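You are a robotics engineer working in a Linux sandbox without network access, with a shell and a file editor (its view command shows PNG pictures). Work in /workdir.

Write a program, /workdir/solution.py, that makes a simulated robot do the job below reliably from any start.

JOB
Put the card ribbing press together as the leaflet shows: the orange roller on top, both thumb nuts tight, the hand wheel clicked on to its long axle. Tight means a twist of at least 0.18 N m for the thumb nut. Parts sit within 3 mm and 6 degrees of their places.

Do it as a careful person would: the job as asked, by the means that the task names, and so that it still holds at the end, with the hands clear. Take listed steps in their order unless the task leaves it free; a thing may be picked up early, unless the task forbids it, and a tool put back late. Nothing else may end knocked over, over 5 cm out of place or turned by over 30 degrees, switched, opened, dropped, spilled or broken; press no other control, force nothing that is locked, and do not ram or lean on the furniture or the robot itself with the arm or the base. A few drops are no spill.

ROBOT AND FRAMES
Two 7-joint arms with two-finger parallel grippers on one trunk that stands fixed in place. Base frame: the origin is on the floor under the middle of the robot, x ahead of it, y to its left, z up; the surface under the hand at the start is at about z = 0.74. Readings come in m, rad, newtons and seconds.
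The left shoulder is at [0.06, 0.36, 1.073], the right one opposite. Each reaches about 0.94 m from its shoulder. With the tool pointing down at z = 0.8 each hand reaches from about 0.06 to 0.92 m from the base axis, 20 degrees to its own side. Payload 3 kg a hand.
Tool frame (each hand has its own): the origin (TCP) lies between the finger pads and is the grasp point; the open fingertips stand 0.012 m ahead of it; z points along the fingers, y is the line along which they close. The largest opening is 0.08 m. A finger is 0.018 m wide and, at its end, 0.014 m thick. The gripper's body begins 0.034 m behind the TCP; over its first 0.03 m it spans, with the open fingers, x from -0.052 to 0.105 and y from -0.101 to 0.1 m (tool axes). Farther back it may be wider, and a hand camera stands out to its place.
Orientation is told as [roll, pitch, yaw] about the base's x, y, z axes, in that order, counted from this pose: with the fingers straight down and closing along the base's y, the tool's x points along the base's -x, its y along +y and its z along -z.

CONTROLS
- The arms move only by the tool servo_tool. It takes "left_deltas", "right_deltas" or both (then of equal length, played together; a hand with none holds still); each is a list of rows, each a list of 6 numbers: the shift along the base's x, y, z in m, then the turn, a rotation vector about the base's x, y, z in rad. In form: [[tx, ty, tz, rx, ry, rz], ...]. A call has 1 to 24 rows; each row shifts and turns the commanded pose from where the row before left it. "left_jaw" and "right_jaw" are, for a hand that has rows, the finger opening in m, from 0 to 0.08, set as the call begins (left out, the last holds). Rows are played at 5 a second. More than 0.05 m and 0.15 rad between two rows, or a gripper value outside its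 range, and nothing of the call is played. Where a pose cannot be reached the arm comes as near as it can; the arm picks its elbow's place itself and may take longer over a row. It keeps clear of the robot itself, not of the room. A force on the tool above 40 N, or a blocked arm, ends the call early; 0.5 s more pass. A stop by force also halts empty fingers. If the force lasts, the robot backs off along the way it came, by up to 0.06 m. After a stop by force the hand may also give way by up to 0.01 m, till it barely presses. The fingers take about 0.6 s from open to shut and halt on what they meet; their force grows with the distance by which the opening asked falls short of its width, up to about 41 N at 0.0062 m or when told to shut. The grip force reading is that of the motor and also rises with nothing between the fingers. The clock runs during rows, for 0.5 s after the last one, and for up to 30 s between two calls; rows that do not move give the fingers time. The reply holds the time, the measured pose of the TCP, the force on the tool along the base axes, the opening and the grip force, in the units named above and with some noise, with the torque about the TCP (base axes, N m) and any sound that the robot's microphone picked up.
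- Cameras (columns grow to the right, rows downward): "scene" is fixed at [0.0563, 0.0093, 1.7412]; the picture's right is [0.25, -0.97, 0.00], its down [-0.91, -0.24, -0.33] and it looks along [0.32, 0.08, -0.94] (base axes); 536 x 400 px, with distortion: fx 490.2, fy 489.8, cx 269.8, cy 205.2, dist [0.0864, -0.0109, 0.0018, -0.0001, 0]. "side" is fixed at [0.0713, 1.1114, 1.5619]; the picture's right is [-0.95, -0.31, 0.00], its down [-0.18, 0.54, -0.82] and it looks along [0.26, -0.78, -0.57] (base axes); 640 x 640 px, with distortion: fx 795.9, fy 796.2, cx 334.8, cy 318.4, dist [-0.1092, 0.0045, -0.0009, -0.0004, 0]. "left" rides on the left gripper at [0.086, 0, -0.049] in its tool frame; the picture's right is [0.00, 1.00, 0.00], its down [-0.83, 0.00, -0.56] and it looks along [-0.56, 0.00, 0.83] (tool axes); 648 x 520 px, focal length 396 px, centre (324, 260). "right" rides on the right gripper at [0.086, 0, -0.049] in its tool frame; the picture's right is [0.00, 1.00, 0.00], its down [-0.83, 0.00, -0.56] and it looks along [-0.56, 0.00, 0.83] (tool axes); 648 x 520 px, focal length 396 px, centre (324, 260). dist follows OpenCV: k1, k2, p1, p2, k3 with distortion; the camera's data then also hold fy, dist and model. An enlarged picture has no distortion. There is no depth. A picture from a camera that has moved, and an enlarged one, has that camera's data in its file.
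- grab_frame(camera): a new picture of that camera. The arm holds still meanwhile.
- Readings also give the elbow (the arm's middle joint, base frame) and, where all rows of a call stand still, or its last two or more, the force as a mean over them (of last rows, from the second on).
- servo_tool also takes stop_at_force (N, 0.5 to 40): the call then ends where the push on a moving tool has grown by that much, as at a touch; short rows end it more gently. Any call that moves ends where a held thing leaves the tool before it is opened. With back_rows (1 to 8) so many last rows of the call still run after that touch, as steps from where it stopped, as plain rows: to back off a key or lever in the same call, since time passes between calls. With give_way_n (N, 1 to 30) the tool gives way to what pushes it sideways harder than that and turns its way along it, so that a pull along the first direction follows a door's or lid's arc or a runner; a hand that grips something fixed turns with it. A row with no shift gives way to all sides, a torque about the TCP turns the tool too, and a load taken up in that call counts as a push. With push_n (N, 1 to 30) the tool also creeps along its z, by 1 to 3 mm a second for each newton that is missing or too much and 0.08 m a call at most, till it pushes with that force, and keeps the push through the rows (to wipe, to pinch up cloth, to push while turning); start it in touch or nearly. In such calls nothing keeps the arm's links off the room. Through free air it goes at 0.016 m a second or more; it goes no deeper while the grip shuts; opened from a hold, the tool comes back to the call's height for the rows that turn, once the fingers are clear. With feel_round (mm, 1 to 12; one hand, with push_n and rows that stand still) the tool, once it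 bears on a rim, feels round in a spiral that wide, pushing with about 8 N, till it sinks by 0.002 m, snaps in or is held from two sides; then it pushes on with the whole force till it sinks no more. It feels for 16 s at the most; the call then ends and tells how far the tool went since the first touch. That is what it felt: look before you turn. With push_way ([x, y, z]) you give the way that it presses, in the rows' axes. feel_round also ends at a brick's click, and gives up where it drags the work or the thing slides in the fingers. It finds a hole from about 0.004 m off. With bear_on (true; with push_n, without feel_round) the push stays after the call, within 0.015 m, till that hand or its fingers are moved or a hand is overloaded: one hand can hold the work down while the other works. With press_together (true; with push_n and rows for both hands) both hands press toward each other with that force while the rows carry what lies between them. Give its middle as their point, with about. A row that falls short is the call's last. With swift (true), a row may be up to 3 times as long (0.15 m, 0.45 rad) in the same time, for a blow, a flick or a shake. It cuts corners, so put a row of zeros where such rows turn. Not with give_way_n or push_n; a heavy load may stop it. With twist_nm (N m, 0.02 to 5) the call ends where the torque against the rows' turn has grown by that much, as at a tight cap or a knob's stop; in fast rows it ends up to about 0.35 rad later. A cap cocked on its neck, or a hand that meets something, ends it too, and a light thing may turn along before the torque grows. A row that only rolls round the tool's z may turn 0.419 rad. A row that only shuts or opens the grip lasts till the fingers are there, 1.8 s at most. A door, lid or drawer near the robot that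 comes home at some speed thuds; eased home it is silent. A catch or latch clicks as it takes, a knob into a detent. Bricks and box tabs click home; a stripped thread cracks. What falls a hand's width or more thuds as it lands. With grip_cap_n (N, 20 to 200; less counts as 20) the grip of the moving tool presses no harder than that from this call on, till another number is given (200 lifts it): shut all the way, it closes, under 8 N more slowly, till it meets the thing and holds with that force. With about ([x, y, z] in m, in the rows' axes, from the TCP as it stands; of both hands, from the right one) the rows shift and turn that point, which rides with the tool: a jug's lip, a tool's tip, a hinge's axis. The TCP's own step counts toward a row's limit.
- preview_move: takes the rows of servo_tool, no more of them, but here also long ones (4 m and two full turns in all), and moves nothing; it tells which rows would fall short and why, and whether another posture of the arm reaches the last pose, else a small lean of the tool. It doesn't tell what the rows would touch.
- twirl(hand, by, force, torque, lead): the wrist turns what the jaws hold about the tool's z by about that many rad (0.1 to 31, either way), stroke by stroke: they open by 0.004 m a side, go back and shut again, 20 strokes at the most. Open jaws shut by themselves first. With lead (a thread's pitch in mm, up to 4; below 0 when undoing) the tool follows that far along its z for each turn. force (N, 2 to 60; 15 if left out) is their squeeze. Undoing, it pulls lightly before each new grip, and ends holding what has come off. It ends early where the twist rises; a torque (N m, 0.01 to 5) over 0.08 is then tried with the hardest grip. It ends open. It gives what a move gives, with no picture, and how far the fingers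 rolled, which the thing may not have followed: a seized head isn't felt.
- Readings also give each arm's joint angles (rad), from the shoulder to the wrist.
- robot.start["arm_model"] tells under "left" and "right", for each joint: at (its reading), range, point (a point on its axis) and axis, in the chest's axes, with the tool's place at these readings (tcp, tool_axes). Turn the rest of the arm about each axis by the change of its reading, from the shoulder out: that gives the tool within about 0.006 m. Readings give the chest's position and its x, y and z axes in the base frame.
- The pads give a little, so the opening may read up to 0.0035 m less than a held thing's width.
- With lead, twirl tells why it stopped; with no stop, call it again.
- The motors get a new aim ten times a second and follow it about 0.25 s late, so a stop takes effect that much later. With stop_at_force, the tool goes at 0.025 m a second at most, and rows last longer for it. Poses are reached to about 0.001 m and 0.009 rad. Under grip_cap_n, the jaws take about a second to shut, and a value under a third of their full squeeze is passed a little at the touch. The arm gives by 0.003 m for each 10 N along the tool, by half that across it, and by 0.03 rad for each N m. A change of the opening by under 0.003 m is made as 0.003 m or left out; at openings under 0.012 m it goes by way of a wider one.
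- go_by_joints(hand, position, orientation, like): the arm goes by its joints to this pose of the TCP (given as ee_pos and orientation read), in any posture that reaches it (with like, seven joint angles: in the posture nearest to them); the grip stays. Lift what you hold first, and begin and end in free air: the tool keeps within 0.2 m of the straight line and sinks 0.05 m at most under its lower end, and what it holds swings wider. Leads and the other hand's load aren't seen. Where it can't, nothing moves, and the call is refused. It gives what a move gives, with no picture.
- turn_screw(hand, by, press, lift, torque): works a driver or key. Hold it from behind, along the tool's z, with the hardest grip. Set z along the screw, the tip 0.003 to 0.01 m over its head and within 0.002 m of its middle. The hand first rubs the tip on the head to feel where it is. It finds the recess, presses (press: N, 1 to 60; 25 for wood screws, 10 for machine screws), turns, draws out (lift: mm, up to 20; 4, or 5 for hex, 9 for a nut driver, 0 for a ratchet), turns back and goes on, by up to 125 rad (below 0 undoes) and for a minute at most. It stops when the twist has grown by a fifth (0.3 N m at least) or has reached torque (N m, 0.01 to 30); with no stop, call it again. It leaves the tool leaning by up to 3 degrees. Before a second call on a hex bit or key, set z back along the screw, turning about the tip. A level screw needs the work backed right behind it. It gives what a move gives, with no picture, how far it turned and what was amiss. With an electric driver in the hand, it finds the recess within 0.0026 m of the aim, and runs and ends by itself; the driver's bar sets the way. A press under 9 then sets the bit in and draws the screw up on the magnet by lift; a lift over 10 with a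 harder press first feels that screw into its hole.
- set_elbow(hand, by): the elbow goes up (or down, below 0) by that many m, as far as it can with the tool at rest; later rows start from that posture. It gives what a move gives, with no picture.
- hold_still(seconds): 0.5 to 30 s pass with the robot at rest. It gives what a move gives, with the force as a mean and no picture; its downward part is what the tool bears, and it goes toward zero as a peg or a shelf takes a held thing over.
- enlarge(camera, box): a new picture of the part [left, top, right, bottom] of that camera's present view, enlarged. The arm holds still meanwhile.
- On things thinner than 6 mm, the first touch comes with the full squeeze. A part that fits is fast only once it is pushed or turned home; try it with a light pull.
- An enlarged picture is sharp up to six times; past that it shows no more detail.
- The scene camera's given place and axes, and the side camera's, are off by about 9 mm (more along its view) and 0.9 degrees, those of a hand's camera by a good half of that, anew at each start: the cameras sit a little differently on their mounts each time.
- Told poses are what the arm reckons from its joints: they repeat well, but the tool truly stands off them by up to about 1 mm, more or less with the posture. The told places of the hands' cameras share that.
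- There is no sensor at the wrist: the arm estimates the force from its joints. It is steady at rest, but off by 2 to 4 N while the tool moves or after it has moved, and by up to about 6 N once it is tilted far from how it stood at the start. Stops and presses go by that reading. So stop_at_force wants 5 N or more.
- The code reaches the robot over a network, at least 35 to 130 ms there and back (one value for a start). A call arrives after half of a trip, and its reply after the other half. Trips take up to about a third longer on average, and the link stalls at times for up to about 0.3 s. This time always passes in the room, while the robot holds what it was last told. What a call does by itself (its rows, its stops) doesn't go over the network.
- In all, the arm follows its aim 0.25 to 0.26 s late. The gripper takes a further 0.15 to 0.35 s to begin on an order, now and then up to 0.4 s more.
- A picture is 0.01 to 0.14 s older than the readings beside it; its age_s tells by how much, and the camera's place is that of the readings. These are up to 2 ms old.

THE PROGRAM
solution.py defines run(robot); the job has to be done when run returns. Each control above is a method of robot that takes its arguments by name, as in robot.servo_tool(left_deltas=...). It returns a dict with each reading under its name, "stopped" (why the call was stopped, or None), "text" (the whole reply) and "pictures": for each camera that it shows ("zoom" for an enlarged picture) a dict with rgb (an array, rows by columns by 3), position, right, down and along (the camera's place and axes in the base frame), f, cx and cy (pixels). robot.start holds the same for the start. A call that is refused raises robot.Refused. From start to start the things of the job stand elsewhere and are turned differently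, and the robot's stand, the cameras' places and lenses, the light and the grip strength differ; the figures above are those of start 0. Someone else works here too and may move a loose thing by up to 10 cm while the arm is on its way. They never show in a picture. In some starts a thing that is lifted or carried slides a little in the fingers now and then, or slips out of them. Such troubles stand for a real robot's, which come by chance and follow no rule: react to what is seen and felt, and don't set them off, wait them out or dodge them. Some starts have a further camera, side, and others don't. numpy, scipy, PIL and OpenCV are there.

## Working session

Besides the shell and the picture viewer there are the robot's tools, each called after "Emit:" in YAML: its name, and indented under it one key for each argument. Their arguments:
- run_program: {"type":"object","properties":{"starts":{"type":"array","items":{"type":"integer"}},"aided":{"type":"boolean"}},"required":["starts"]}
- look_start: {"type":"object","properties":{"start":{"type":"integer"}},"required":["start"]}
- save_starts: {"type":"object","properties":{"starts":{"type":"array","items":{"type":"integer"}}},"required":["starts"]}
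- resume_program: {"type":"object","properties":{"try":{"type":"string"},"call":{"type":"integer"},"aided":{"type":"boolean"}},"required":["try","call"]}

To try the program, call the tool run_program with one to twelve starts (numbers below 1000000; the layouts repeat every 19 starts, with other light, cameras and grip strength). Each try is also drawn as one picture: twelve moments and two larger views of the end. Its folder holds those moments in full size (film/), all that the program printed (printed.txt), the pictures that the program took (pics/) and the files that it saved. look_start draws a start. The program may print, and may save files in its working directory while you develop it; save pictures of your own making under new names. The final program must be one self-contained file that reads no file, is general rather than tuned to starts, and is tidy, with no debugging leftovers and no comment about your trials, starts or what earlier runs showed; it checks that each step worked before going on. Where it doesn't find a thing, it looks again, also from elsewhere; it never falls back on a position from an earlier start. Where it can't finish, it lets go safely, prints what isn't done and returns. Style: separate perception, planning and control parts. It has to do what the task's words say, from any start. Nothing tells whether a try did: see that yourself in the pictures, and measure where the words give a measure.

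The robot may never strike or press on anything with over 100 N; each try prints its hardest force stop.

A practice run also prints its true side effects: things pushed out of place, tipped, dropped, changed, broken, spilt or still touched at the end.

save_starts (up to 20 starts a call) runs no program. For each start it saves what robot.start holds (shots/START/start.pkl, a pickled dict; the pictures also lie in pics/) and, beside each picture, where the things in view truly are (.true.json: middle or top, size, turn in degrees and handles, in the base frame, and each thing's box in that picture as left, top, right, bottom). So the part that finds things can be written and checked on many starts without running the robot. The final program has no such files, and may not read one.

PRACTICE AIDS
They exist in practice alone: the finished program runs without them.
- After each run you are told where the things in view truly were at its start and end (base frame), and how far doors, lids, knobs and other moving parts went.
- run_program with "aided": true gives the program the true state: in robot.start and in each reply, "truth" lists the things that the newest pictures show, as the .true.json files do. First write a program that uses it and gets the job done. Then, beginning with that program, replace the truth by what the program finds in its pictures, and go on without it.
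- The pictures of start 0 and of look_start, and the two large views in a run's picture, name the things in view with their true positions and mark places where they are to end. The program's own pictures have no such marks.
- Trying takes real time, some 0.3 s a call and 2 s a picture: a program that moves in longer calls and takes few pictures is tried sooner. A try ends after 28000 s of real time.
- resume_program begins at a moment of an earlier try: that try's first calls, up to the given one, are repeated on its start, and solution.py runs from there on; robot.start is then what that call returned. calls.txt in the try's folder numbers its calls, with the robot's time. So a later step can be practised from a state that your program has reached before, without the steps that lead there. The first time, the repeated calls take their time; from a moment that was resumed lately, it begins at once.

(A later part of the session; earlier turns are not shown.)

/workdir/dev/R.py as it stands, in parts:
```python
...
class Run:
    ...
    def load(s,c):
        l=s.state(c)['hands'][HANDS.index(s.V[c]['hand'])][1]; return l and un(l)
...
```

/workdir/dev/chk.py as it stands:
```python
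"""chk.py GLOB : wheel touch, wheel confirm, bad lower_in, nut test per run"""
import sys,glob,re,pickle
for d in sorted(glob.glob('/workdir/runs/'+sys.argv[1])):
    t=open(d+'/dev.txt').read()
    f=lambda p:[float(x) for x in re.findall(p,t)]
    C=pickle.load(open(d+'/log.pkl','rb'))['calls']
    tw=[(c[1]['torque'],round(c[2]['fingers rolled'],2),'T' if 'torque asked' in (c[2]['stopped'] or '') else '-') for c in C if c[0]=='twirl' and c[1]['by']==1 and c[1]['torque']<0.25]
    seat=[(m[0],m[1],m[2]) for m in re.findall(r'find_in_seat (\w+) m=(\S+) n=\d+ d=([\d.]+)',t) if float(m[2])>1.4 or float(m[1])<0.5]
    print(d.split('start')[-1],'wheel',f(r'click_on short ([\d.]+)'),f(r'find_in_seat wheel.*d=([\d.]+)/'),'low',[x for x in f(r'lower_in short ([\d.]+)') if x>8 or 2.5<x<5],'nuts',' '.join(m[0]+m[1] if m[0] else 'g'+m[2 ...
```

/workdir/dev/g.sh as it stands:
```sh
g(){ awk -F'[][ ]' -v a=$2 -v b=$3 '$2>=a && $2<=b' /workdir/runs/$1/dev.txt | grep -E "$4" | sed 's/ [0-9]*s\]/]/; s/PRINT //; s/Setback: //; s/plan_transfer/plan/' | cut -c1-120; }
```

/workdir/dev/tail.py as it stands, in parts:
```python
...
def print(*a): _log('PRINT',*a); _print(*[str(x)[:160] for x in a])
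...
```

Emit:
run_program:
  starts: [118,136,137,138,139,140,141,142,143,144,145,146]

```text
start 118: the program ran to its end; ended at 986 s after 402 calls; force stops 0; side effects: none; picture: runs/037_start118/film.png
truly, at the start (base frame, m): press frame middle [0.598, -0.054, 0.802], turned 87.0 degrees; bearing block middle [0.716, 0.367, 0.763], turned 15.0 degrees; bearing block middle [0.557, 0.145, 0.763], turned 159.0 degrees; bearing block middle [0.553, 0.346, 0.763], turned 168.0 degrees; bearing block middle [0.648, 0.335, 0.763], turned -173.0 degrees; ribbed roller middle [0.507, 0.276, 0.765], turned 2.0 degrees; ribbed roller middle [0.519, -0.273, 0.765], turned 7.0 degrees; feed platform middle [0.679, 0.215, 0.777], turned 74.0 degrees; feed platform middle [0.755, -0.354, 0.776], turned -39.0 degrees; top plate middle [0.461, 0.057, 0.756], turned 88.0 degrees; thumb nut middle [0.462, 0.206, 0.755], turned -123.0 degrees; thumb nut middle [0.432, -0.251, 0.755], turned -113.0 degrees; hand wheel middle [0.605, -0.322, 0.776], turned -91.0 degrees; ribbing press leaflet middle [0.906, 0.051, 0.873], turned -89.0 degrees; black project board middle [0.568, 0.007, 0.751], turned -89.0 degrees; folded teal t-shirt middle [0.746, -0.582, 0.771], turned -89.0 degrees
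truly, at the end (base frame, m): press frame middle [0.598, -0.054, 0.802], turned 87.0 degrees; bearing block middle [0.602, 0.02, 0.787], turned 87.0 degrees; bearing block middle [0.595, -0.13, 0.787], turned 87.0 degrees; bearing block middle [0.595, -0.129, 0.817], turned 87.0 degrees; bearing block middle [0.601, 0.021, 0.817], turned -93.0 degrees; ribbed roller middle [0.598, -0.055, 0.792], turned -3.0 degrees; ribbed roller middle [0.597, -0.062, 0.822], turned 177.0 degrees; feed platform middle [0.645, -0.056, 0.791], turned 87.0 degrees; feed platform middle [0.551, -0.052, 0.791], turned -93.0 degrees; top plate middle [0.598, -0.055, 0.84], turned 87.0 degrees; thumb nut middle [0.582, 0.022, 0.855], turned 175.0 degrees; thumb nut middle [0.614, -0.13, 0.855], turned -100.0 degrees; hand wheel middle [0.593, -0.157, 0.822], turned -2.0 degrees
The press is assembled.

start 136: the program ran to its end; ended at 983 s after 415 calls; force stops 0; side effects: none; picture: runs/037_start136/film.png
truly, at the start (base frame, m): press frame middle [0.636, 0.051, 0.802], turned 73.0 degrees; bearing block middle [0.454, 0.126, 0.763], turned 48.0 degrees; bearing block middle [0.833, 0.344, 0.755], turned -26.0 degrees; bearing block middle [0.446, 0.261, 0.763], turned 17.0 degrees; bearing block middle [0.73, 0.246, 0.763], turned 170.0 degrees; ribbed roller middle [0.52, 0.27, 0.765], turned -3.0 degrees; ribbed roller middle [0.52, -0.279, 0.765], turned 4.0 degrees; feed platform middle [0.675, 0.421, 0.777], turned 81.0 degrees; feed platform middle [0.636, -0.412, 0.777], turned -178.0 degrees; top plate middle [0.485, 0.0, 0.756], turned -90.0 degrees; thumb nut middle [0.423, -0.037, 0.755], turned -97.0 degrees; thumb nut middle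 [0.645, -0.231, 0.755], turned -158.0 degrees; hand wheel middle [0.605, -0.33, 0.776], turned -91.0 degrees; black project board middle [0.575, 0.0, 0.751], turned -90.0 degrees; folded teal t-shirt middle [0.746, -0.582, 0.771], turned -89.0 degrees; ribbing press leaflet middle [0.906, -0.017, 0.873], turned -89.0 degrees
truly, at the end (base frame, m): press frame middle [0.636, 0.052, 0.802], turned 73.0 degrees; bearing block middle [0.614, -0.021, 0.817], turned -107.0 degrees; bearing block middle [0.659, 0.123, 0.787], turned -107.0 degrees; bearing block middle [0.614, -0.021, 0.787], turned -107.0 degrees; bearing block middle [0.658, 0.124, 0.817], turned -107.0 degrees; ribbed roller middle [0.636, 0.051, 0.792], turned -17.0 degrees; ribbed roller middle [0.633, 0.043, 0.822], turned -17.0 degrees; feed platform middle [0.681, 0.038, 0.791], turned 73.0 degrees; feed platform middle [0.591, 0.065, 0.791], turned -108.0 degrees; top plate middle [0.636, 0.051, 0.84], turned -108.0 degrees; thumb nut middle [0.64, 0.129, 0.855], turned -81.0 degrees; thumb nut middle [0.632, -0.026, 0.855], turned -154.0 degrees; hand wheel middle [0.606, -0.048, 0.822], turned 163.0 degrees
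Setback: stopped in row 12 (right hand): the held thing left the tool
The press is assembled.

start 137: the program ran to its end; ended at 1042 s after 444 calls; force stops 0; side effects: none; picture: runs/037_start137/film.png
truly, at the start (base frame, m): press frame middle [0.598, -0.054, 0.802], turned 87.0 degrees; bearing block middle [0.716, 0.367, 0.763], turned 15.0 degrees; bearing block middle [0.557, 0.145, 0.763], turned 159.0 degrees; bearing block middle [0.553, 0.346, 0.763], turned 168.0 degrees; bearing block middle [0.648, 0.335, 0.763], turned -173.0 degrees; ribbed roller middle [0.507, 0.276, 0.765], turned 2.0 degrees; ribbed roller middle [0.519, -0.273, 0.765], turned 7.0 degrees; feed platform middle [0.679, 0.215, 0.777], turned 74.0 degrees; feed platform middle [0.755, -0.354, 0.776], turned -39.0 degrees; top plate middle [0.461, 0.057, 0.756], turned 88.0 degrees; thumb nut middle [0.462, 0.206, 0.755], turned -123.0 degrees; thumb nut middle [0.432, -0.251, 0.755], turned -113.0 degrees; hand wheel middle [0.605, -0.322, 0.776], turned -91.0 degrees; black project board middle [0.568, 0.007, 0.751], turned -89.0 degrees; ribbing press leaflet middle [0.906, 0.051, 0.873], turned -89.0 degrees; folded teal t-shirt middle [0.746, -0.582, 0.771], turned -89.0 degrees
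truly, at the end (base frame, m): press frame middle [0.598, -0.054, 0.802], turned 87.0 degrees; bearing block middle [0.601, 0.02, 0.787], turned 88.0 degrees; bearing block middle [0.595, -0.13, 0.787], turned 87.0 degrees; bearing block middle [0.594, -0.13, 0.817], turned 87.0 degrees; bearing block middle [0.602, 0.021, 0.817], turned -93.0 degrees; ribbed roller middle [0.597, -0.055, 0.792], turned -2.0 degrees; ribbed roller middle [0.597, -0.063, 0.822], turned 177.0 degrees; feed platform middle [0.644, -0.056, 0.791], turned 87.0 degrees; feed platform middle [0.552, -0.052, 0.791], turned -93.0 degrees; top plate middle [0.598, -0.054, 0.84], turned 87.0 degrees; thumb nut middle [0.614, -0.13, 0.855], turned -161.0 degrees; thumb nut middle [0.582, 0.022, 0.855], turned -90.0 degrees; hand wheel middle [0.593, -0.158, 0.822], turned 177.0 degrees
Setback: stopped in row 6 (right hand): the held thing left the tool
Setback: there is no way to take the part
The press is assembled.

start 138: the program ran to its end; ended at 1109 s after 447 calls; force stops 0; side effects: none; picture: runs/037_start138/film.png
truly, at the start (base frame, m): press frame middle [0.556, 0.056, 0.802], turned -2.0 degrees; bearing block middle [0.394, 0.25, 0.763], turned 170.0 degrees; bearing block middle [0.571, 0.543, 0.76], turned -13.0 degrees; bearing block middle [0.442, 0.234, 0.763], turned 136.0 degrees; bearing block middle [0.275, 0.159, 0.753], turned 161.0 degrees; ribbed roller middle [0.42, 0.37, 0.765], turned 1.0 degrees; ribbed roller middle [0.42, -0.179, 0.765], turned 6.0 degrees; feed platform middle [0.345, 0.367, 0.777], turned -115.0 degrees; feed platform middle [0.519, -0.153, 0.777], turned -167.0 degrees; top plate middle [0.389,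 0.052, 0.756], turned 86.0 degrees; thumb nut middle [0.502, 0.472, 0.755], turned -90.0 degrees; thumb nut middle [0.312, -0.103, 0.755], turned 179.0 degrees; hand wheel middle [0.505, -0.23, 0.776], turned -92.0 degrees; black project board middle [0.475, 0.1, 0.751], turned -90.0 degrees; ribbing press leaflet middle [0.792, 0.155, 0.873], turned -92.0 degrees; folded teal t-shirt middle [0.646, -0.482, 0.771], turned -89.0 degrees
truly, at the end (base frame, m): press frame middle [0.556, 0.056, 0.802], turned -2.0 degrees; bearing block middle [0.481, 0.06, 0.817], turned 178.0 degrees; bearing block middle [0.481, 0.059, 0.787], turned 178.0 degrees; bearing block middle [0.631, 0.053, 0.787], turned 177.0 degrees; bearing block middle [0.631, 0.054, 0.817], turned 178.0 degrees; ribbed roller middle [0.557, 0.056, 0.792], turned 88.0 degrees; ribbed roller middle [0.547, 0.057, 0.822], turned 88.0 degrees; feed platform middle [0.558, 0.103, 0.791], turned -3.0 degrees; feed platform middle [0.554, 0.01, 0.791], turned 178.0 degrees; top plate middle [0.556, 0.056, 0.84], turned -3.0 degrees; thumb nut middle [0.48, 0.04, 0.855], turned -155.0 degrees; thumb nut middle [0.632, 0.073, 0.855], turned 178.0 degrees; hand wheel middle [0.452, 0.061, 0.822], turned -92.0 degrees
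The press is assembled.

start 139: the program ran to its end; ended at 1089 s after 461 calls; force stops 0; side effects: none; picture: runs/037_start139/film.png
truly, at the start (base frame, m): press frame middle [0.642, 0.052, 0.802], turned -110.0 degrees; bearing block middle [0.455, 0.229, 0.763], turned 115.0 degrees; bearing block middle [0.459, 0.424, 0.763], turned 31.0 degrees; bearing block middle [0.448, 0.115, 0.763], turned -70.0 degrees; bearing block middle [0.642, 0.564, 0.753], turned 42.0 degrees; ribbed roller middle [0.513, 0.375, 0.765], turned 1.0 degrees; ribbed roller middle [0.506, -0.174, 0.765], turned 7.0 degrees; feed platform middle [0.703, 0.443, 0.777], turned -56.0 degrees; feed platform middle [0.426, -0.226, 0.777], turned -86.0 degrees; top plate middle [0.425, -0.037, 0.756], turned 105.0 degrees; thumb nut middle [0.592, 0.398, 0.755], turned -53.0 degrees; thumb nut middle [0.663, -0.229, 0.755], turned -97.0 degrees; hand wheel middle [0.59, -0.226, 0.776], turned -92.0 degrees; black project board middle [0.564, 0.104, 0.751], turned -91.0 degrees; ribbing press leaflet middle [0.895, 0.067, 0.873], turned -93.0 degrees; folded teal t-shirt middle [0.746, -0.482, 0.771], turned -89.0 degrees
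truly, at the end (base frame, m): press frame middle [0.642, 0.052, 0.802], turned -110.0 degrees; bearing block middle [0.616, -0.019, 0.787], turned 70.0 degrees; bearing block middle [0.668, 0.123, 0.817], turned 70.0 degrees; bearing block middle [0.668, 0.122, 0.787], turned -110.0 degrees; bearing block middle [0.616, -0.019, 0.817], turned 70.0 degrees; ribbed roller middle [0.642, 0.052, 0.792], turned -20.0 degrees; ribbed roller middle [0.638, 0.042, 0.822], turned -20.0 degrees; feed platform middle [0.685, 0.035, 0.791], turned -110.0 degrees; feed platform middle [0.598, 0.068, 0.791], turned -110.0 degrees; top plate middle [0.642, 0.051, 0.84], turned 70.0 degrees; thumb nut middle [0.65, 0.129, 0.855], turned -72.0 degrees; thumb nut middle [0.634, -0.026, 0.855], turned -86.0 degrees; hand wheel middle [0.606, -0.047, 0.822], turned -19.0 degrees
Setback: stopped in row 5 (right hand): the held thing left the tool
Setback: stopped in row 5 (left hand): the held thing left the tool
The press is assembled.

start 140: the program ran to its end; ended at 973 s after 389 calls; force stops 0; side effects: none; picture: runs/037_start140/film.png
truly, at the start (base frame, m): press frame middle [0.73, -0.084, 0.802], turned -97.0 degrees; bearing block middle [0.608, 0.145, 0.763], turned 135.0 degrees; bearing block middle [0.518, 0.327, 0.763], turned 19.0 degrees; bearing block middle [0.713, 0.13, 0.763], turned 157.0 degrees; bearing block middle [0.532, 0.132, 0.763], turned -179.0 degrees; ribbed roller middle [0.574, 0.282, 0.765], turned 3.0 degrees; ribbed roller middle [0.575, -0.267, 0.765], turned 9.0 degrees; feed platform middle [0.766, 0.378, 0.777], turned -121.0 degrees; feed platform middle [0.756, -0.265, 0.777], turned 113.0 degrees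; top plate middle [0.49, -0.226, 0.756], turned -69.0 degrees; thumb nut middle [0.642, 0.301, 0.755], turned 116.0 degrees; thumb nut middle [0.657, -0.384, 0.755], turned -21.0 degrees; hand wheel middle [0.66, -0.318, 0.776], turned -91.0 degrees; black project board middle [0.629, 0.012, 0.751], turned -90.0 degrees
truly, at the end (base frame, m): press frame middle [0.73, -0.084, 0.802], turned -97.0 degrees; bearing block middle [0.721, -0.158, 0.787], turned 83.0 degrees; bearing block middle [0.72, -0.158, 0.817], turned -97.0 degrees; bearing block middle [0.738, -0.009, 0.817], turned 83.0 degrees; bearing block middle [0.739, -0.009, 0.787], turned 83.0 degrees; ribbed roller middle [0.73, -0.083, 0.792], turned -7.0 degrees; ribbed roller middle [0.728, -0.091, 0.822], turned 173.0 degrees; feed platform middle [0.683, -0.078, 0.791], turned -96.0 degrees; feed platform middle [0.776, -0.089, 0.791], turned 83.0 degrees; top plate middle [0.729, -0.084, 0.84], turned 84.0 degrees; thumb nut middle [0.719, -0.007, 0.855], turned 92.0 degrees; thumb nut middle [0.74, -0.161, 0.855], turned 49.0 degrees; hand wheel middle [0.717, -0.185, 0.822], turned -6.0 degrees
The press is assembled.

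start 141: the program ran to its end; ended at 1097 s after 507 calls; force stops 0; side effects: none; picture: runs/037_start141/film.png
truly, at the start (base frame, m): press frame middle [0.702, -0.114, 0.802], turned -101.0 degrees; bearing block middle [0.756, 0.13, 0.763], turned -140.0 degrees; bearing block middle [0.496, 0.198, 0.763], turned 12.0 degrees; bearing block middle [0.471, -0.024, 0.763], turned -138.0 degrees; bearing block middle [0.498, 0.049, 0.763], turned -103.0 degrees; ribbed roller middle [0.57, 0.22, 0.765], turned 2.0 degrees; ribbed roller middle [0.57, -0.329, 0.765], turned 8.0 degrees; feed platform middle [0.741, 0.323, 0.777], turned -155.0 degrees; feed platform middle [0.741, -0.311, 0.777], turned 159.0 degrees; top plate middle [0.513, -0.123, 0.753], turned -178.0 degrees; thumb nut middle [0.446, -0.196, 0.749], turned -109.0 degrees; thumb nut middle [0.635, -0.296, 0.755], turned 94.0 degrees; hand wheel middle [0.655, -0.38, 0.776], turned -92.0 degrees; black project board middle [0.625, -0.05, 0.751], turned -90.0 degrees; ribbing press leaflet middle [0.966, -0.078, 0.873], turned -94.0 degrees; folded teal t-shirt middle [0.796, -0.632, 0.771], turned -89.0 degrees
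truly, at the end (base frame, m): press frame middle [0.702, -0.114, 0.802], turned -101.0 degrees; bearing block middle [0.716, -0.039, 0.817], turned 79.0 degrees; bearing block middle [0.688, -0.187, 0.787], turned -101.0 degrees; bearing block middle [0.717, -0.04, 0.787], turned -101.0 degrees; bearing block middle [0.688, -0.187, 0.817], turned -101.0 degrees; ribbed roller middle [0.703, -0.113, 0.792], turned -11.0 degrees; ribbed roller middle [0.7, -0.122, 0.822], turned 169.0 degrees; feed platform middle [0.656, -0.104, 0.791], turned -101.0 degrees; feed platform middle [0.749, -0.123, 0.791], turned 79.0 degrees; top plate middle [0.702, -0.114, 0.84], turned -101.0 degrees; thumb nut middle [0.708, -0.191, 0.855], turned 179.0 degrees; thumb nut middle [0.697, -0.036, 0.855], turned 50.0 degrees; hand wheel middle [0.683, -0.215, 0.822], turned -10.0 degrees
Setback: the feed platform has shifted in the hand
Setback: stopped in row 14 (left hand): the held thing left the tool
Setback: stopped in row 5 (right hand): the held thing left the tool
The press is assembled.

start 142: the program ran to its end; ended at 918 s after 384 calls; force stops 0; side effects: none; picture: runs/037_start142/film.png
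truly, at the start (base frame, m): press frame middle [0.537, 0.156, 0.802], turned -89.0 degrees; bearing block middle [0.48, 0.497, 0.763], turned 31.0 degrees; bearing block middle [0.477, 0.444, 0.763], turned -150.0 degrees; bearing block middle [0.341, 0.24, 0.763], turned -55.0 degrees; bearing block middle [0.354, 0.377, 0.763], turned -60.0 degrees; ribbed roller middle [0.42, 0.425, 0.765], turned -1.0 degrees; ribbed roller middle [0.425, -0.124, 0.765], turned 6.0 degrees; feed platform middle [0.633, 0.456, 0.777], turned -61.0 degrees; feed platform middle [0.508, -0.019, 0.777], turned -88.0 degrees; top plate middle [0.391, 0.09, 0.756], turned 105.0 degrees; thumb nut middle [0.54, 0.311, 0.755], turned 58.0 degrees; thumb nut middle [0.33, -0.062, 0.755], turned -138.0 degrees; hand wheel middle [0.51, -0.174, 0.776], turned -93.0 degrees; black project board middle [0.477, 0.156, 0.751], turned -89.0 degrees; ribbing press leaflet middle [0.813, 0.117, 0.873], turned -86.0 degrees; folded teal t-shirt middle [0.645, -0.432, 0.771], turned -89.0 degrees
truly, at the end (base frame, m): press frame middle [0.537, 0.156, 0.802], turned -90.0 degrees; bearing block middle [0.536, 0.232, 0.787], turned 90.0 degrees; bearing block middle [0.536, 0.232, 0.817], turned -89.0 degrees; bearing block middle [0.538, 0.081, 0.787], turned -90.0 degrees; bearing block middle [0.538, 0.082, 0.817], turned -89.0 degrees; ribbed roller middle [0.537, 0.156, 0.792], turned 0.0 degrees; ribbed roller middle [0.537, 0.148, 0.822], turned 1.0 degrees; feed platform middle [0.584, 0.156, 0.791], turned -89.0 degrees; feed platform middle [0.491, 0.156, 0.791], turned -89.0 degrees; top plate middle [0.537, 0.156, 0.84], turned 91.0 degrees; thumb nut middle [0.517, 0.231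, 0.855], turned 87.0 degrees; thumb nut middle [0.557, 0.081, 0.855], turned -128.0 degrees; hand wheel middle [0.538, 0.054, 0.822], turned 2.0 degrees
The press is assembled.

start 143: the program ran to its end; ended at 1022 s after 432 calls; force stops 0; side effects: none; picture: runs/037_start143/film.png
truly, at the start (base frame, m): press frame middle [0.507, 0.114, 0.802], turned 74.0 degrees; bearing block middle [0.24, 0.154, 0.758], turned 161.0 degrees; bearing block middle [0.485, 0.304, 0.763], turned -30.0 degrees; bearing block middle [0.583, 0.252, 0.763], turned 179.0 degrees; bearing block middle [0.324, 0.235, 0.763], turned -130.0 degrees; ribbed roller middle [0.37, 0.37, 0.765], turned -1.0 degrees; ribbed roller middle [0.37, -0.179, 0.765], turned 3.0 degrees; feed platform middle [0.487, 0.477, 0.777], turned 68.0 degrees; feed platform middle [0.289, -0.124, 0.777], turned 55.0 degrees; top plate middle [0.335, 0.1, 0.756], turned -90.0 degrees; thumb nut middle [0.571, 0.444, 0.755], turned -68.0 degrees; thumb nut middle [0.248, 0.015, 0.751], turned 116.0 degrees; hand wheel middle [0.455, -0.23, 0.776], turned -90.0 degrees; ribbing press leaflet middle [0.758, 0.098, 0.873], turned -101.0 degrees; folded teal t-shirt middle [0.596, -0.482, 0.771], turned -89.0 degrees; folded teal t-shirt middle [0.599, -0.478, 0.75], turned -91.0 degrees
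truly, at the end (base frame, m): press frame middle [0.507, 0.115, 0.802], turned 74.0 degrees; bearing block middle [0.527, 0.187, 0.817], turned -105.0 degrees; bearing block middle [0.486, 0.042, 0.817], turned -105.0 degrees; bearing block middle [0.527, 0.187, 0.787], turned -106.0 degrees; bearing block middle [0.487, 0.043, 0.787], turned 74.0 degrees; ribbed roller middle [0.507, 0.115, 0.792], turned -16.0 degrees; ribbed roller middle [0.504, 0.106, 0.822], turned 165.0 degrees; feed platform middle [0.462, 0.127, 0.791], turned 74.0 degrees; feed platform middle [0.552, 0.102, 0.791], turned 74.0 degrees; top plate middle [0.507, 0.115, 0.84], turned -105.0 degrees; thumb nut middle [0.508, 0.192, 0.855], turned -112.0 degrees; thumb nut middle [0.505, 0.037, 0.855], turned -104.0 degrees; hand wheel middle [0.479, 0.015, 0.822], turned -15.0 degrees
The press is assembled.

start 144: the program ran to its end; ended at 1073 s after 467 calls; force stops 0; side effects: none; picture: runs/037_start144/film.png
truly, at the start (base frame, m): press frame middle [0.496, 0.057, 0.802], turned -170.0 degrees; bearing block middle [0.518, 0.426, 0.763], turned 73.0 degrees; bearing block middle [0.308, 0.345, 0.763], turned -29.0 degrees; bearing block middle [0.35, 0.246, 0.763], turned 127.0 degrees; bearing block middle [0.51, 0.293, 0.763], turned -36.0 degrees; ribbed roller middle [0.37, 0.37, 0.765], turned 0.0 degrees; ribbed roller middle [0.37, -0.179, 0.765], turned 7.0 degrees; feed platform middle [0.476, 0.497, 0.777], turned -168.0 degrees; feed platform middle [0.566, -0.216, 0.777], turned -54.0 degrees; top plate middle [0.288, 0.065, 0.756], turned 95.0 degrees; thumb nut middle [0.262, 0.253, 0.755], turned 47.0 degrees; thumb nut middle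 [0.584, 0.181, 0.755], turned -95.0 degrees; hand wheel middle [0.455, -0.23, 0.776], turned -92.0 degrees; black project board middle [0.425, 0.1, 0.751], turned -90.0 degrees; ribbing press leaflet middle [0.75, 0.164, 0.873], turned -91.0 degrees; folded teal t-shirt middle [0.596, -0.482, 0.771], turned -89.0 degrees
truly, at the end (base frame, m): press frame middle [0.496, 0.057, 0.802], turned -170.0 degrees; bearing block middle [0.57, 0.071, 0.787], turned 10.0 degrees; bearing block middle [0.57, 0.071, 0.817], turned -170.0 degrees; bearing block middle [0.423, 0.043, 0.787], turned -170.0 degrees; bearing block middle [0.423, 0.044, 0.817], turned 11.0 degrees; ribbed roller middle [0.497, 0.057, 0.792], turned -79.0 degrees; ribbed roller middle [0.488, 0.056, 0.822], turned 101.0 degrees; feed platform middle [0.505, 0.011, 0.791], turned 10.0 degrees; feed platform middle [0.488, 0.103, 0.791], turned 11.0 degrees; top plate middle [0.496, 0.057, 0.84], turned 10.0 degrees; thumb nut middle [0.426, 0.024, 0.855], turned 99.0 degrees; thumb nut middle [0.567, 0.09, 0.855], turned -95.0 degrees; hand wheel middle [0.395, 0.039, 0.822], turned 100.0 degrees
Setback: stopped in row 9 (left hand): the held thing left the tool
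Setback: stopped in row 13 (left hand): the held thing left the tool
The press is assembled.

start 145: the program ran to its end; ended at 985 s after 402 calls; force stops 0; side effects: none; picture: runs/037_start145/film.png
truly, at the start (base frame, m): press frame middle [0.595, -0.219, 0.802], turned -89.0 degrees; bearing block middle [0.343, 0.102, 0.759], turned 88.0 degrees; bearing block middle [0.594, 0.192, 0.763], turned 70.0 degrees; bearing block middle [0.52, 0.335, 0.763], turned 27.0 degrees; bearing block middle [0.673, 0.305, 0.763], turned -124.0 degrees; ribbed roller middle [0.473, 0.24, 0.765], turned 4.0 degrees; ribbed roller middle [0.47, -0.309, 0.765], turned 9.0 degrees; feed platform middle [0.602, 0.122, 0.777], turned -9.0 degrees; feed platform middle [0.745, -0.38, 0.761], turned 111.0 degrees; top plate middle [0.42, -0.015, 0.756], turned 60.0 degrees; thumb nut middle [0.382, 0.148, 0.755], turned -15.0 degrees; thumb nut middle [0.379, -0.228, 0.755], turned 27.0 degrees; hand wheel middle [0.554, -0.361, 0.776], turned -92.0 degrees; black project board middle [0.526, -0.031, 0.751], turned -90.0 degrees; folded teal t-shirt middle [0.696, -0.632, 0.771], turned -89.0 degrees; ribbing press leaflet middle [0.818, -0.063, 0.873], turned -89.0 degrees
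truly, at the end (base frame, m): press frame middle [0.595, -0.218, 0.802], turned -88.0 degrees; bearing block middle [0.597, -0.294, 0.787], turned -89.0 degrees; bearing block middle [0.593, -0.143, 0.817], turned 92.0 degrees; bearing block middle [0.597, -0.293, 0.817], turned -88.0 degrees; bearing block middle [0.593, -0.143, 0.787], turned -89.0 degrees; ribbed roller middle [0.595, -0.218, 0.792], turned 1.0 degrees; ribbed roller middle [0.595, -0.227, 0.822], turned -178.0 degrees; feed platform middle [0.641, -0.216, 0.791], turned -88.0 degrees; feed platform middle [0.547, -0.22, 0.791], turned 92.0 degrees; top plate middle [0.596, -0.218, 0.84], turned 92.0 degrees; thumb nut middle [0.616, -0.293, 0.855], turned -72.0 degrees; thumb nut middle [0.573, -0.144, 0.855], turned 10.0 degrees; hand wheel middle [0.598, -0.322, 0.822], turned -179.0 degrees
The press is assembled.

start 146: the program ran to its end; ended at 1281 s after 527 calls; force stops 0; side effects: none; picture: runs/037_start146/film.png
truly, at the start (base frame, m): press frame middle [0.623, -0.023, 0.802], turned 8.0 degrees; bearing block middle [0.595, 0.103, 0.763], turned -118.0 degrees; bearing block middle [0.44, 0.272, 0.763], turned 104.0 degrees; bearing block middle [0.625, 0.292, 0.763], turned 167.0 degrees; bearing block middle [0.571, 0.376, 0.763], turned -57.0 degrees; ribbed roller middle [0.52, 0.32, 0.765], turned 2.0 degrees; ribbed roller middle [0.52, -0.229, 0.765], turned 9.0 degrees; feed platform middle [0.737, 0.342, 0.777], turned -102.0 degrees; feed platform middle [0.738, -0.247, 0.777], turned 107.0 degrees; top plate middle [0.416, -0.032, 0.756], turned 82.0 degrees; thumb nut middle [0.577, 0.425, 0.755], turned -4.0 degrees; thumb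 nut middle [0.715, 0.093, 0.755], turned 80.0 degrees; hand wheel middle [0.605, -0.28, 0.776], turned -92.0 degrees; black project board middle [0.575, 0.05, 0.751], turned -90.0 degrees; folded teal t-shirt middle [0.746, -0.532, 0.771], turned -89.0 degrees; folded teal t-shirt middle [0.749, -0.528, 0.75], turned -91.0 degrees
truly, at the end (base frame, m): press frame middle [0.623, -0.022, 0.802], turned 8.0 degrees; bearing block middle [0.549, -0.032, 0.787], turned -172.0 degrees; bearing block middle [0.697, -0.013, 0.787], turned -173.0 degrees; bearing block middle [0.549, -0.032, 0.817], turned 7.0 degrees; bearing block middle [0.698, -0.012, 0.817], turned -172.0 degrees; ribbed roller middle [0.623, -0.022, 0.792], turned -83.0 degrees; ribbed roller middle [0.614, -0.023, 0.822], turned -82.0 degrees; feed platform middle [0.629, -0.069, 0.791], turned -173.0 degrees; feed platform middle [0.617, 0.024, 0.791], turned -172.0 degrees; top plate middle [0.624, -0.022, 0.84], turned -173.0 degrees; thumb nut middle [0.695, 0.007, 0.855], turned -60.0 degrees; thumb nut middle [0.552, -0.051, 0.855], turned 115.0 degrees; hand wheel middle [0.521, -0.035, 0.822], turned 98.0 degrees
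Setback: the feed platform is not where it was
Setback: the hand wheel does not click on
The press is assembled.
```

```bash
cd /workdir; python dev/chk.py '037*' | sed 's/g[0-9]\.[0-9] //g'; ls runs/037_start146 | grep -v jpg; cd dev; . g.sh; g 037_start146 390 530 "wheel|click_on|PRINT|heard|find_frame|brace|stopped" | cut -c1-110
```

```text
118 wheel [3.3] [0.3] low [] nuts g-0.1 .22T .3T .22F g-0.4 .22T .3T
136 wheel [3.5] [0.8] low [] nuts .22F g-0.4 .22T .3T .22F g-0.0 .22T .3T
137 wheel [4.0] [0.7] low [] nuts .22F g-0.3 .22T .3F .22T .22F g-0.4 .22T .3T
138 wheel [2.6] [1.0] low [] nuts .22T .3F .22F .22T .3T .22F g-1.1 .22T .3T
139 wheel [3.0] [1.3] low [] nuts g-0.7 .22T .3T g-0.2 .22F g-0.6 .22T .3F .22T
140 wheel [4.1] [0.7] low [] nuts .22F g-0.5 .22T .3T .22T .3T
141 wheel [3.7] [0.5] low [] nuts .22F g-0.3 .22T .3T .22F g-0.5 .22T .3T
142 wheel [4.4] [0.4] low [] nuts .22F g-0.2 .22T .3T .22T .3T
143 wheel [3.3] [0.8] low [] nuts .22F g-0.1 .22T .3F .22F g-0.1 .22T .3T .22F g-0.4 .22T .3T
144 wheel [2.7] [0.2] low [] nuts g-0.5 .22T .3T .22F g-1.1 .22T .3T
145 wheel [3.6] [0.9] low [] nuts g-1.0 .22T .3F .22T g-0.3 .22T .3T
146 wheel [18.2, 17.9, 19.1, 18.3, 15.6, 2.9] [0.8] low [] nuts .22F g-0.5 .22T .3T .22F g-0.4 .22T .3F .22T
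calls.txt
dev.txt
film
film.png
log.pkl
pics
printed.txt
solution.py
[392] find_in_hand wheel m=0.95 n=76 d=0.5/1.2  
[395] find_in_hand wheel m=0.96 n=76 d=0.1/0.4  
[398] plan hand wheel 11.6 left hold [0 0 0] gc 0.9 tilt 60 30 slide 0 STOPOVER (8s)
[402] find_again wheel m=0.81 n=131 d=2.1/0.5  
[404] fit wheel m=0.72 n=259 d=0.9/0.1  
[408] find_in_hand wheel m=0.91 n=119 d=1.1/0.3  
[412] find_in_hand wheel m=0.85 n=122 d=0.7/1.4  
[415] plan hand wheel 6.5 right hold [0 0 0] gc 0.9 tilt 45 52 slide 0  (3s)
[420] find_again wheel m=0.99 n=166 d=0.5/0.1  
[422] fit wheel m=0.99 n=318 d=0.2/0.4  
[426] find_in_hand wheel m=0.99 n=100 d=0.3/0.2  
[429] find_in_hand wheel m=0.93 n=94 d=1.5/7.2  
[429] find_frame frame m=0.62 n=292 d=0.9/0.2  
[432] find_in_hand wheel m=0.86 n=94 d=0.1/0.1  
[432] find_frame frame m=0.65 n=509 d=0.2/0.0  
[432] plan_brace press frame 2.2 left hold [-45   0   4] gc 0.0 tilt 15  
[435] find_frame frame m=0.80 n=25 d=0.7/0.1  
[436] feel brace short 0.6 F [1.3 1.1 1.9] 
[439] find_in_hand wheel m=0.85 n=58 d=0.5/7.0  
[439] find_frame frame m=0.67 n=204 d=0.4/0.1  
[441] find_in_hand wheel m=0.88 n=54 d=0.6/0.0  
[441] find_frame frame m=0.65 n=411 d=0.3/0.0  
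[442]   stopped: stopped in row 5 (right hand): the force on the tool changed by as much as was asked; the com
[442] feel click_on short 18.2 F [ 0.9  1.5 -0.5] 
[445] find_in_hand wheel m=0.77 n=53 d=0.2/0.0  
[445] find_frame frame m=0.70 n=163 d=0.5/0.0  
[447] find_in_hand wheel m=0.90 n=72 d=0.1/3.6  
[447] find_frame frame m=0.69 n=368 d=0.7/0.1  
[448]   stopped: stopped in row 8 (right hand): the force on the tool changed by as much as was asked; the com
[448] feel click_on short 17.9 F [ 1.7  1.9 -0.5] 
[451] find_in_hand wheel m=0.78 n=68 d=0.4/0.1  
[451] find_frame frame m=0.75 n=103 d=0.6/0.2  
[453] find_in_hand wheel m=0.89 n=69 d=0.1/0.1  
[453] find_frame frame m=0.73 n=295 d=0.7/0.3  
[454]   stopped: stopped in row 4 (right hand): the force on the tool changed by as much as was asked; the com
[454] feel click_on short 19.1 F [ 1.3 -1.1 -0.9] 
[457] find_in_hand wheel m=0.82 n=56 d=0.3/3.4  
[457] find_frame frame m=0.75 n=120 d=0.4/0.1  
[459] find_in_hand wheel m=0.92 n=71 d=0.2/7.0  
[459] find_frame frame m=0.71 n=328 d=0.5/0.1  
[460]   stopped: stopped in row 12 (right hand): the force on the tool changed by as much as was asked; the co
[460] feel click_on short 18.3 F [-0.9  1.6  1.5] 
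[461] the hand wheel does not click on
[469] find_in_hand wheel m=0.83 n=71 d=0.2/0.1  
[478] find_frame frame m=0.63 n=367 d=0.9/0.0  
[478] find_frame frame m=0.76 n=222 d=0.1/0.0  
[479] identify hand wheel m=0.94 at [663. 260. 758.] tilt 2  
[479] plan hand wheel 7.3 left hold [0 0 0] gc 0.9 tilt 43 47 slide 0  (4s)
[482] find_again wheel m=0.99 n=166 d=1.6/0.2  
[484] fit wheel m=0.97 n=316 d=0.2/0.3  
[488] find_in_hand wheel m=0.99 n=96 d=1.0/0.3  
[492] find_in_hand wheel m=0.88 n=96 d=0.4/3.4  
[492] find_frame frame m=0.66 n=277 d=0.5/0.5  
[495] find_in_hand wheel m=0.85 n=98 d=0.4/3.2  
[495] find_frame frame m=0.63 n=495 d=0.7/0.1  
[495] plan_brace press frame 2.7 right hold [-25   0   4] gc 0.0 tilt 15  
[497] find_frame frame m=0.80 n=34 d=1.0/0.2  
[498] feel brace short 0.9 F [0.  1.3 0.1] 
[501] find_in_hand wheel m=0.88 n=93 d=0.7/2.8  
[501] find_frame frame m=0.68 n=278 d=0.4/0.0  
[504] find_in_hand wheel m=0.87 n=92 d=1.6/0.8  
[504] find_frame frame m=0.65 n=501 d=0.4/0.1  
[505]   stopped: stopped in row 6 (left hand): the force on the tool changed by as much as was asked; the comm
[505] feel click_on short 15.6 F [-0.1  0.5  1.5] 
[508] find_in_hand wheel m=0.86 n=94 d=1.7/0.3  
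[508] find_frame frame m=0.65 n=276 d=0.1/0.1  
[511] find_in_hand wheel m=0.85 n=98 d=0.7/3.5  
[511] find_frame frame m=0.68 n=498 d=0.1/0.0  
[512] feel click_on short 2.9 F [-4.8 -1.   0.9] 
[515]   extra {'heard': 'snap'}
[518] find_in_hand wheel m=0.85 n=98 d=0.1/0.2  
[518] find_frame frame m=0.69 n=225 d=0.2/0.2  
[525] find_frame frame m=0.64 n=175 d=0.4/0.0  
[525] find_in_seat wheel m=0.94 n=142 d=0.8/0.5  
[527] The press is assembled.
```

```bash
cd /workdir && cat > dev/t_tw3.py <<'E'
import sys,glob,pickle,numpy as np
for d in sorted(glob.glob('/workdir/runs/'+sys.argv[1])):
    C=pickle.load(open(d+'/log.pkl','rb'))['calls']; s='';li=-99; tot=0
    for i,c in enumerate(C):
        if c[0]=='twirl':
            if i-li>14: s+=" ||"; tot=0
            li=i; tot+=c[2]['fingers rolled']
            if c[2]['stopped']: s+=f" W{tot:.1f}"
        if c[1].get('twist_nm'):
            h='left' if 'left_deltas' in c[1] else 'right'
            a=abs((c[2][h+'_orientation'][2]-C[i-1][2][h+'_orientation'][2]+np.pi)%(2*np.pi)-np.pi); tot+=a
            s+=f" {'t' if c[1]['twist_nm']<.25 else 'F'}{a*100:.0f}{'' if c[2]['stopped'] else '-'}"; g=c[2][h+'_grasp_force']
    print(d.split('start')[-1],f'{g:.0f}N',s)
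E
python dev/t_tw3.py '03[57]_start1[134][0-35-9]'; python dev/t_tw3.py '037_start144'; grep -n "def find_in_hand" -A32 src/c_perception.py; cd dev; python o.py 037_start146 426 429 439 447 459 511
```

```text
115 44N  || t32- W36.0 t7 F32- t18 || t32- t0 F11
116 44N  || t32- W36.3 t1 F8 || t32- t7 F6
117 30N  || W36.5 t1 F1 || t31- W35.4 t31- W35.8 t1 F2
118 35N  || W36.5 t1 F6 || t32- W35.4 t1 F19
136 41N  || t31- W36.4 t1 F1 || t32- W35.7 t6 F3
137 34N  || t32- t1 F32- t8 || t33- W35.4 t3 F3
138 38N  || t19 F32- t32- || W6.5 t1 F2 || t32- W35.4 t3 F1
139 29N  || t24 F3 || t32- W35.3 t13 F32- t19
140 38N  || t32- W36.4 t1 F2 || W35.4 t1 F2
141 28N  || t32- W36.8 t0 F4 || t32- t1 F2
142 38N  || t32- W35.8 t1 F11 || W35.1 t2 F5
143 25N  || t31- W36.0 t2 F32- t31- W36.6 t1 F1 || t32- W35.8 t1 F1
145 36N  || W35.5 t1 F31- t29 || W36.1 t1 F2
146 34N  || t33- W35.4 t3 F4 || t32- W35.7 t8 F32- t23
144 41N  || W36.7 t10 F9 || t32- W36.4 t1 F2
545:def find_in_hand(load, view, tool):
546-    """Finds a held part, which may have sagged or swung between the pads, or been pushed back."""
547-    kind, before = load.kind, tool @ load.pose
548-    shown = ~view.silhouette(view.blockers, 4)
549-
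550-    def fit_from(pose):
551-        return fit(kind.shape, pose, [view], 2.5 * MM, (), (0.002, 0.0005, 0.002, 0.01, 0.05, 0.01), tool)
552-
553-    def merit(found):
554-        """Stray edges inside the outline speak against a fit, save on ribbed or domed parts. So does a long slide."""
555-        clean = 0 if kind.round else explained(kind, found.pose, view, view.silhouette([(kind.shape, found.pose)]) & shown)
556-        slid = found.pose @ inverse(load.pose)
557-        return (found.match + 0.5 * clean - 0.35 * angle(slid, tool) - 3 * distance(slid, tool)
558-                - (found.edges < 0.6 * unmoved.edges))
559-
560-    unmoved = fit_from(before)
561-    best = max([unmoved] + [fit_from(raised(tool @ turn(y=swung * DEG) @ load.pose, -sag * MM))
562-                            for swung in either_way(7, 3.5) for sag in (0, 3) if unmoved.match < 0.95], key=merit)
563-    for reach, step in ((12 * MM, 2 * MM), (7 * MM, MM)):
564-        if best.match < 0.88:
565-            slides = nudges(either_way(reach, step), 0, either_way(reach, step), 0, either_way(44 * reach, 22 * step), 0)
566-            guesses = shortlist(kind.shape, best.pose, tool @ slides @ inverse(tool) @ best.pose, step, view)
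567-            other = max((fit_from(fit_from(guess).pose) for guess in guesses), key=merit, default=best)
568-            if merit(other) > merit(best) + 0.03:
569-                best = other
570-    return best
571-
572-
573-def find_frame(scene, views, reach):
574-    """Finds the frame, with all that is built in, within reach of where it was last seen."""
575-    def fit_from(pose, within):
576-        others = [(part.kind.shape, pose @ part.seat.pose) for part in scene.built_in] + [part.body for part in scene.loose()]
577-        return fit(FRAME.shape, pose, views, within, others, (0.005, 0.005, 0.001, 0.003, 0.003, 0.05))
```

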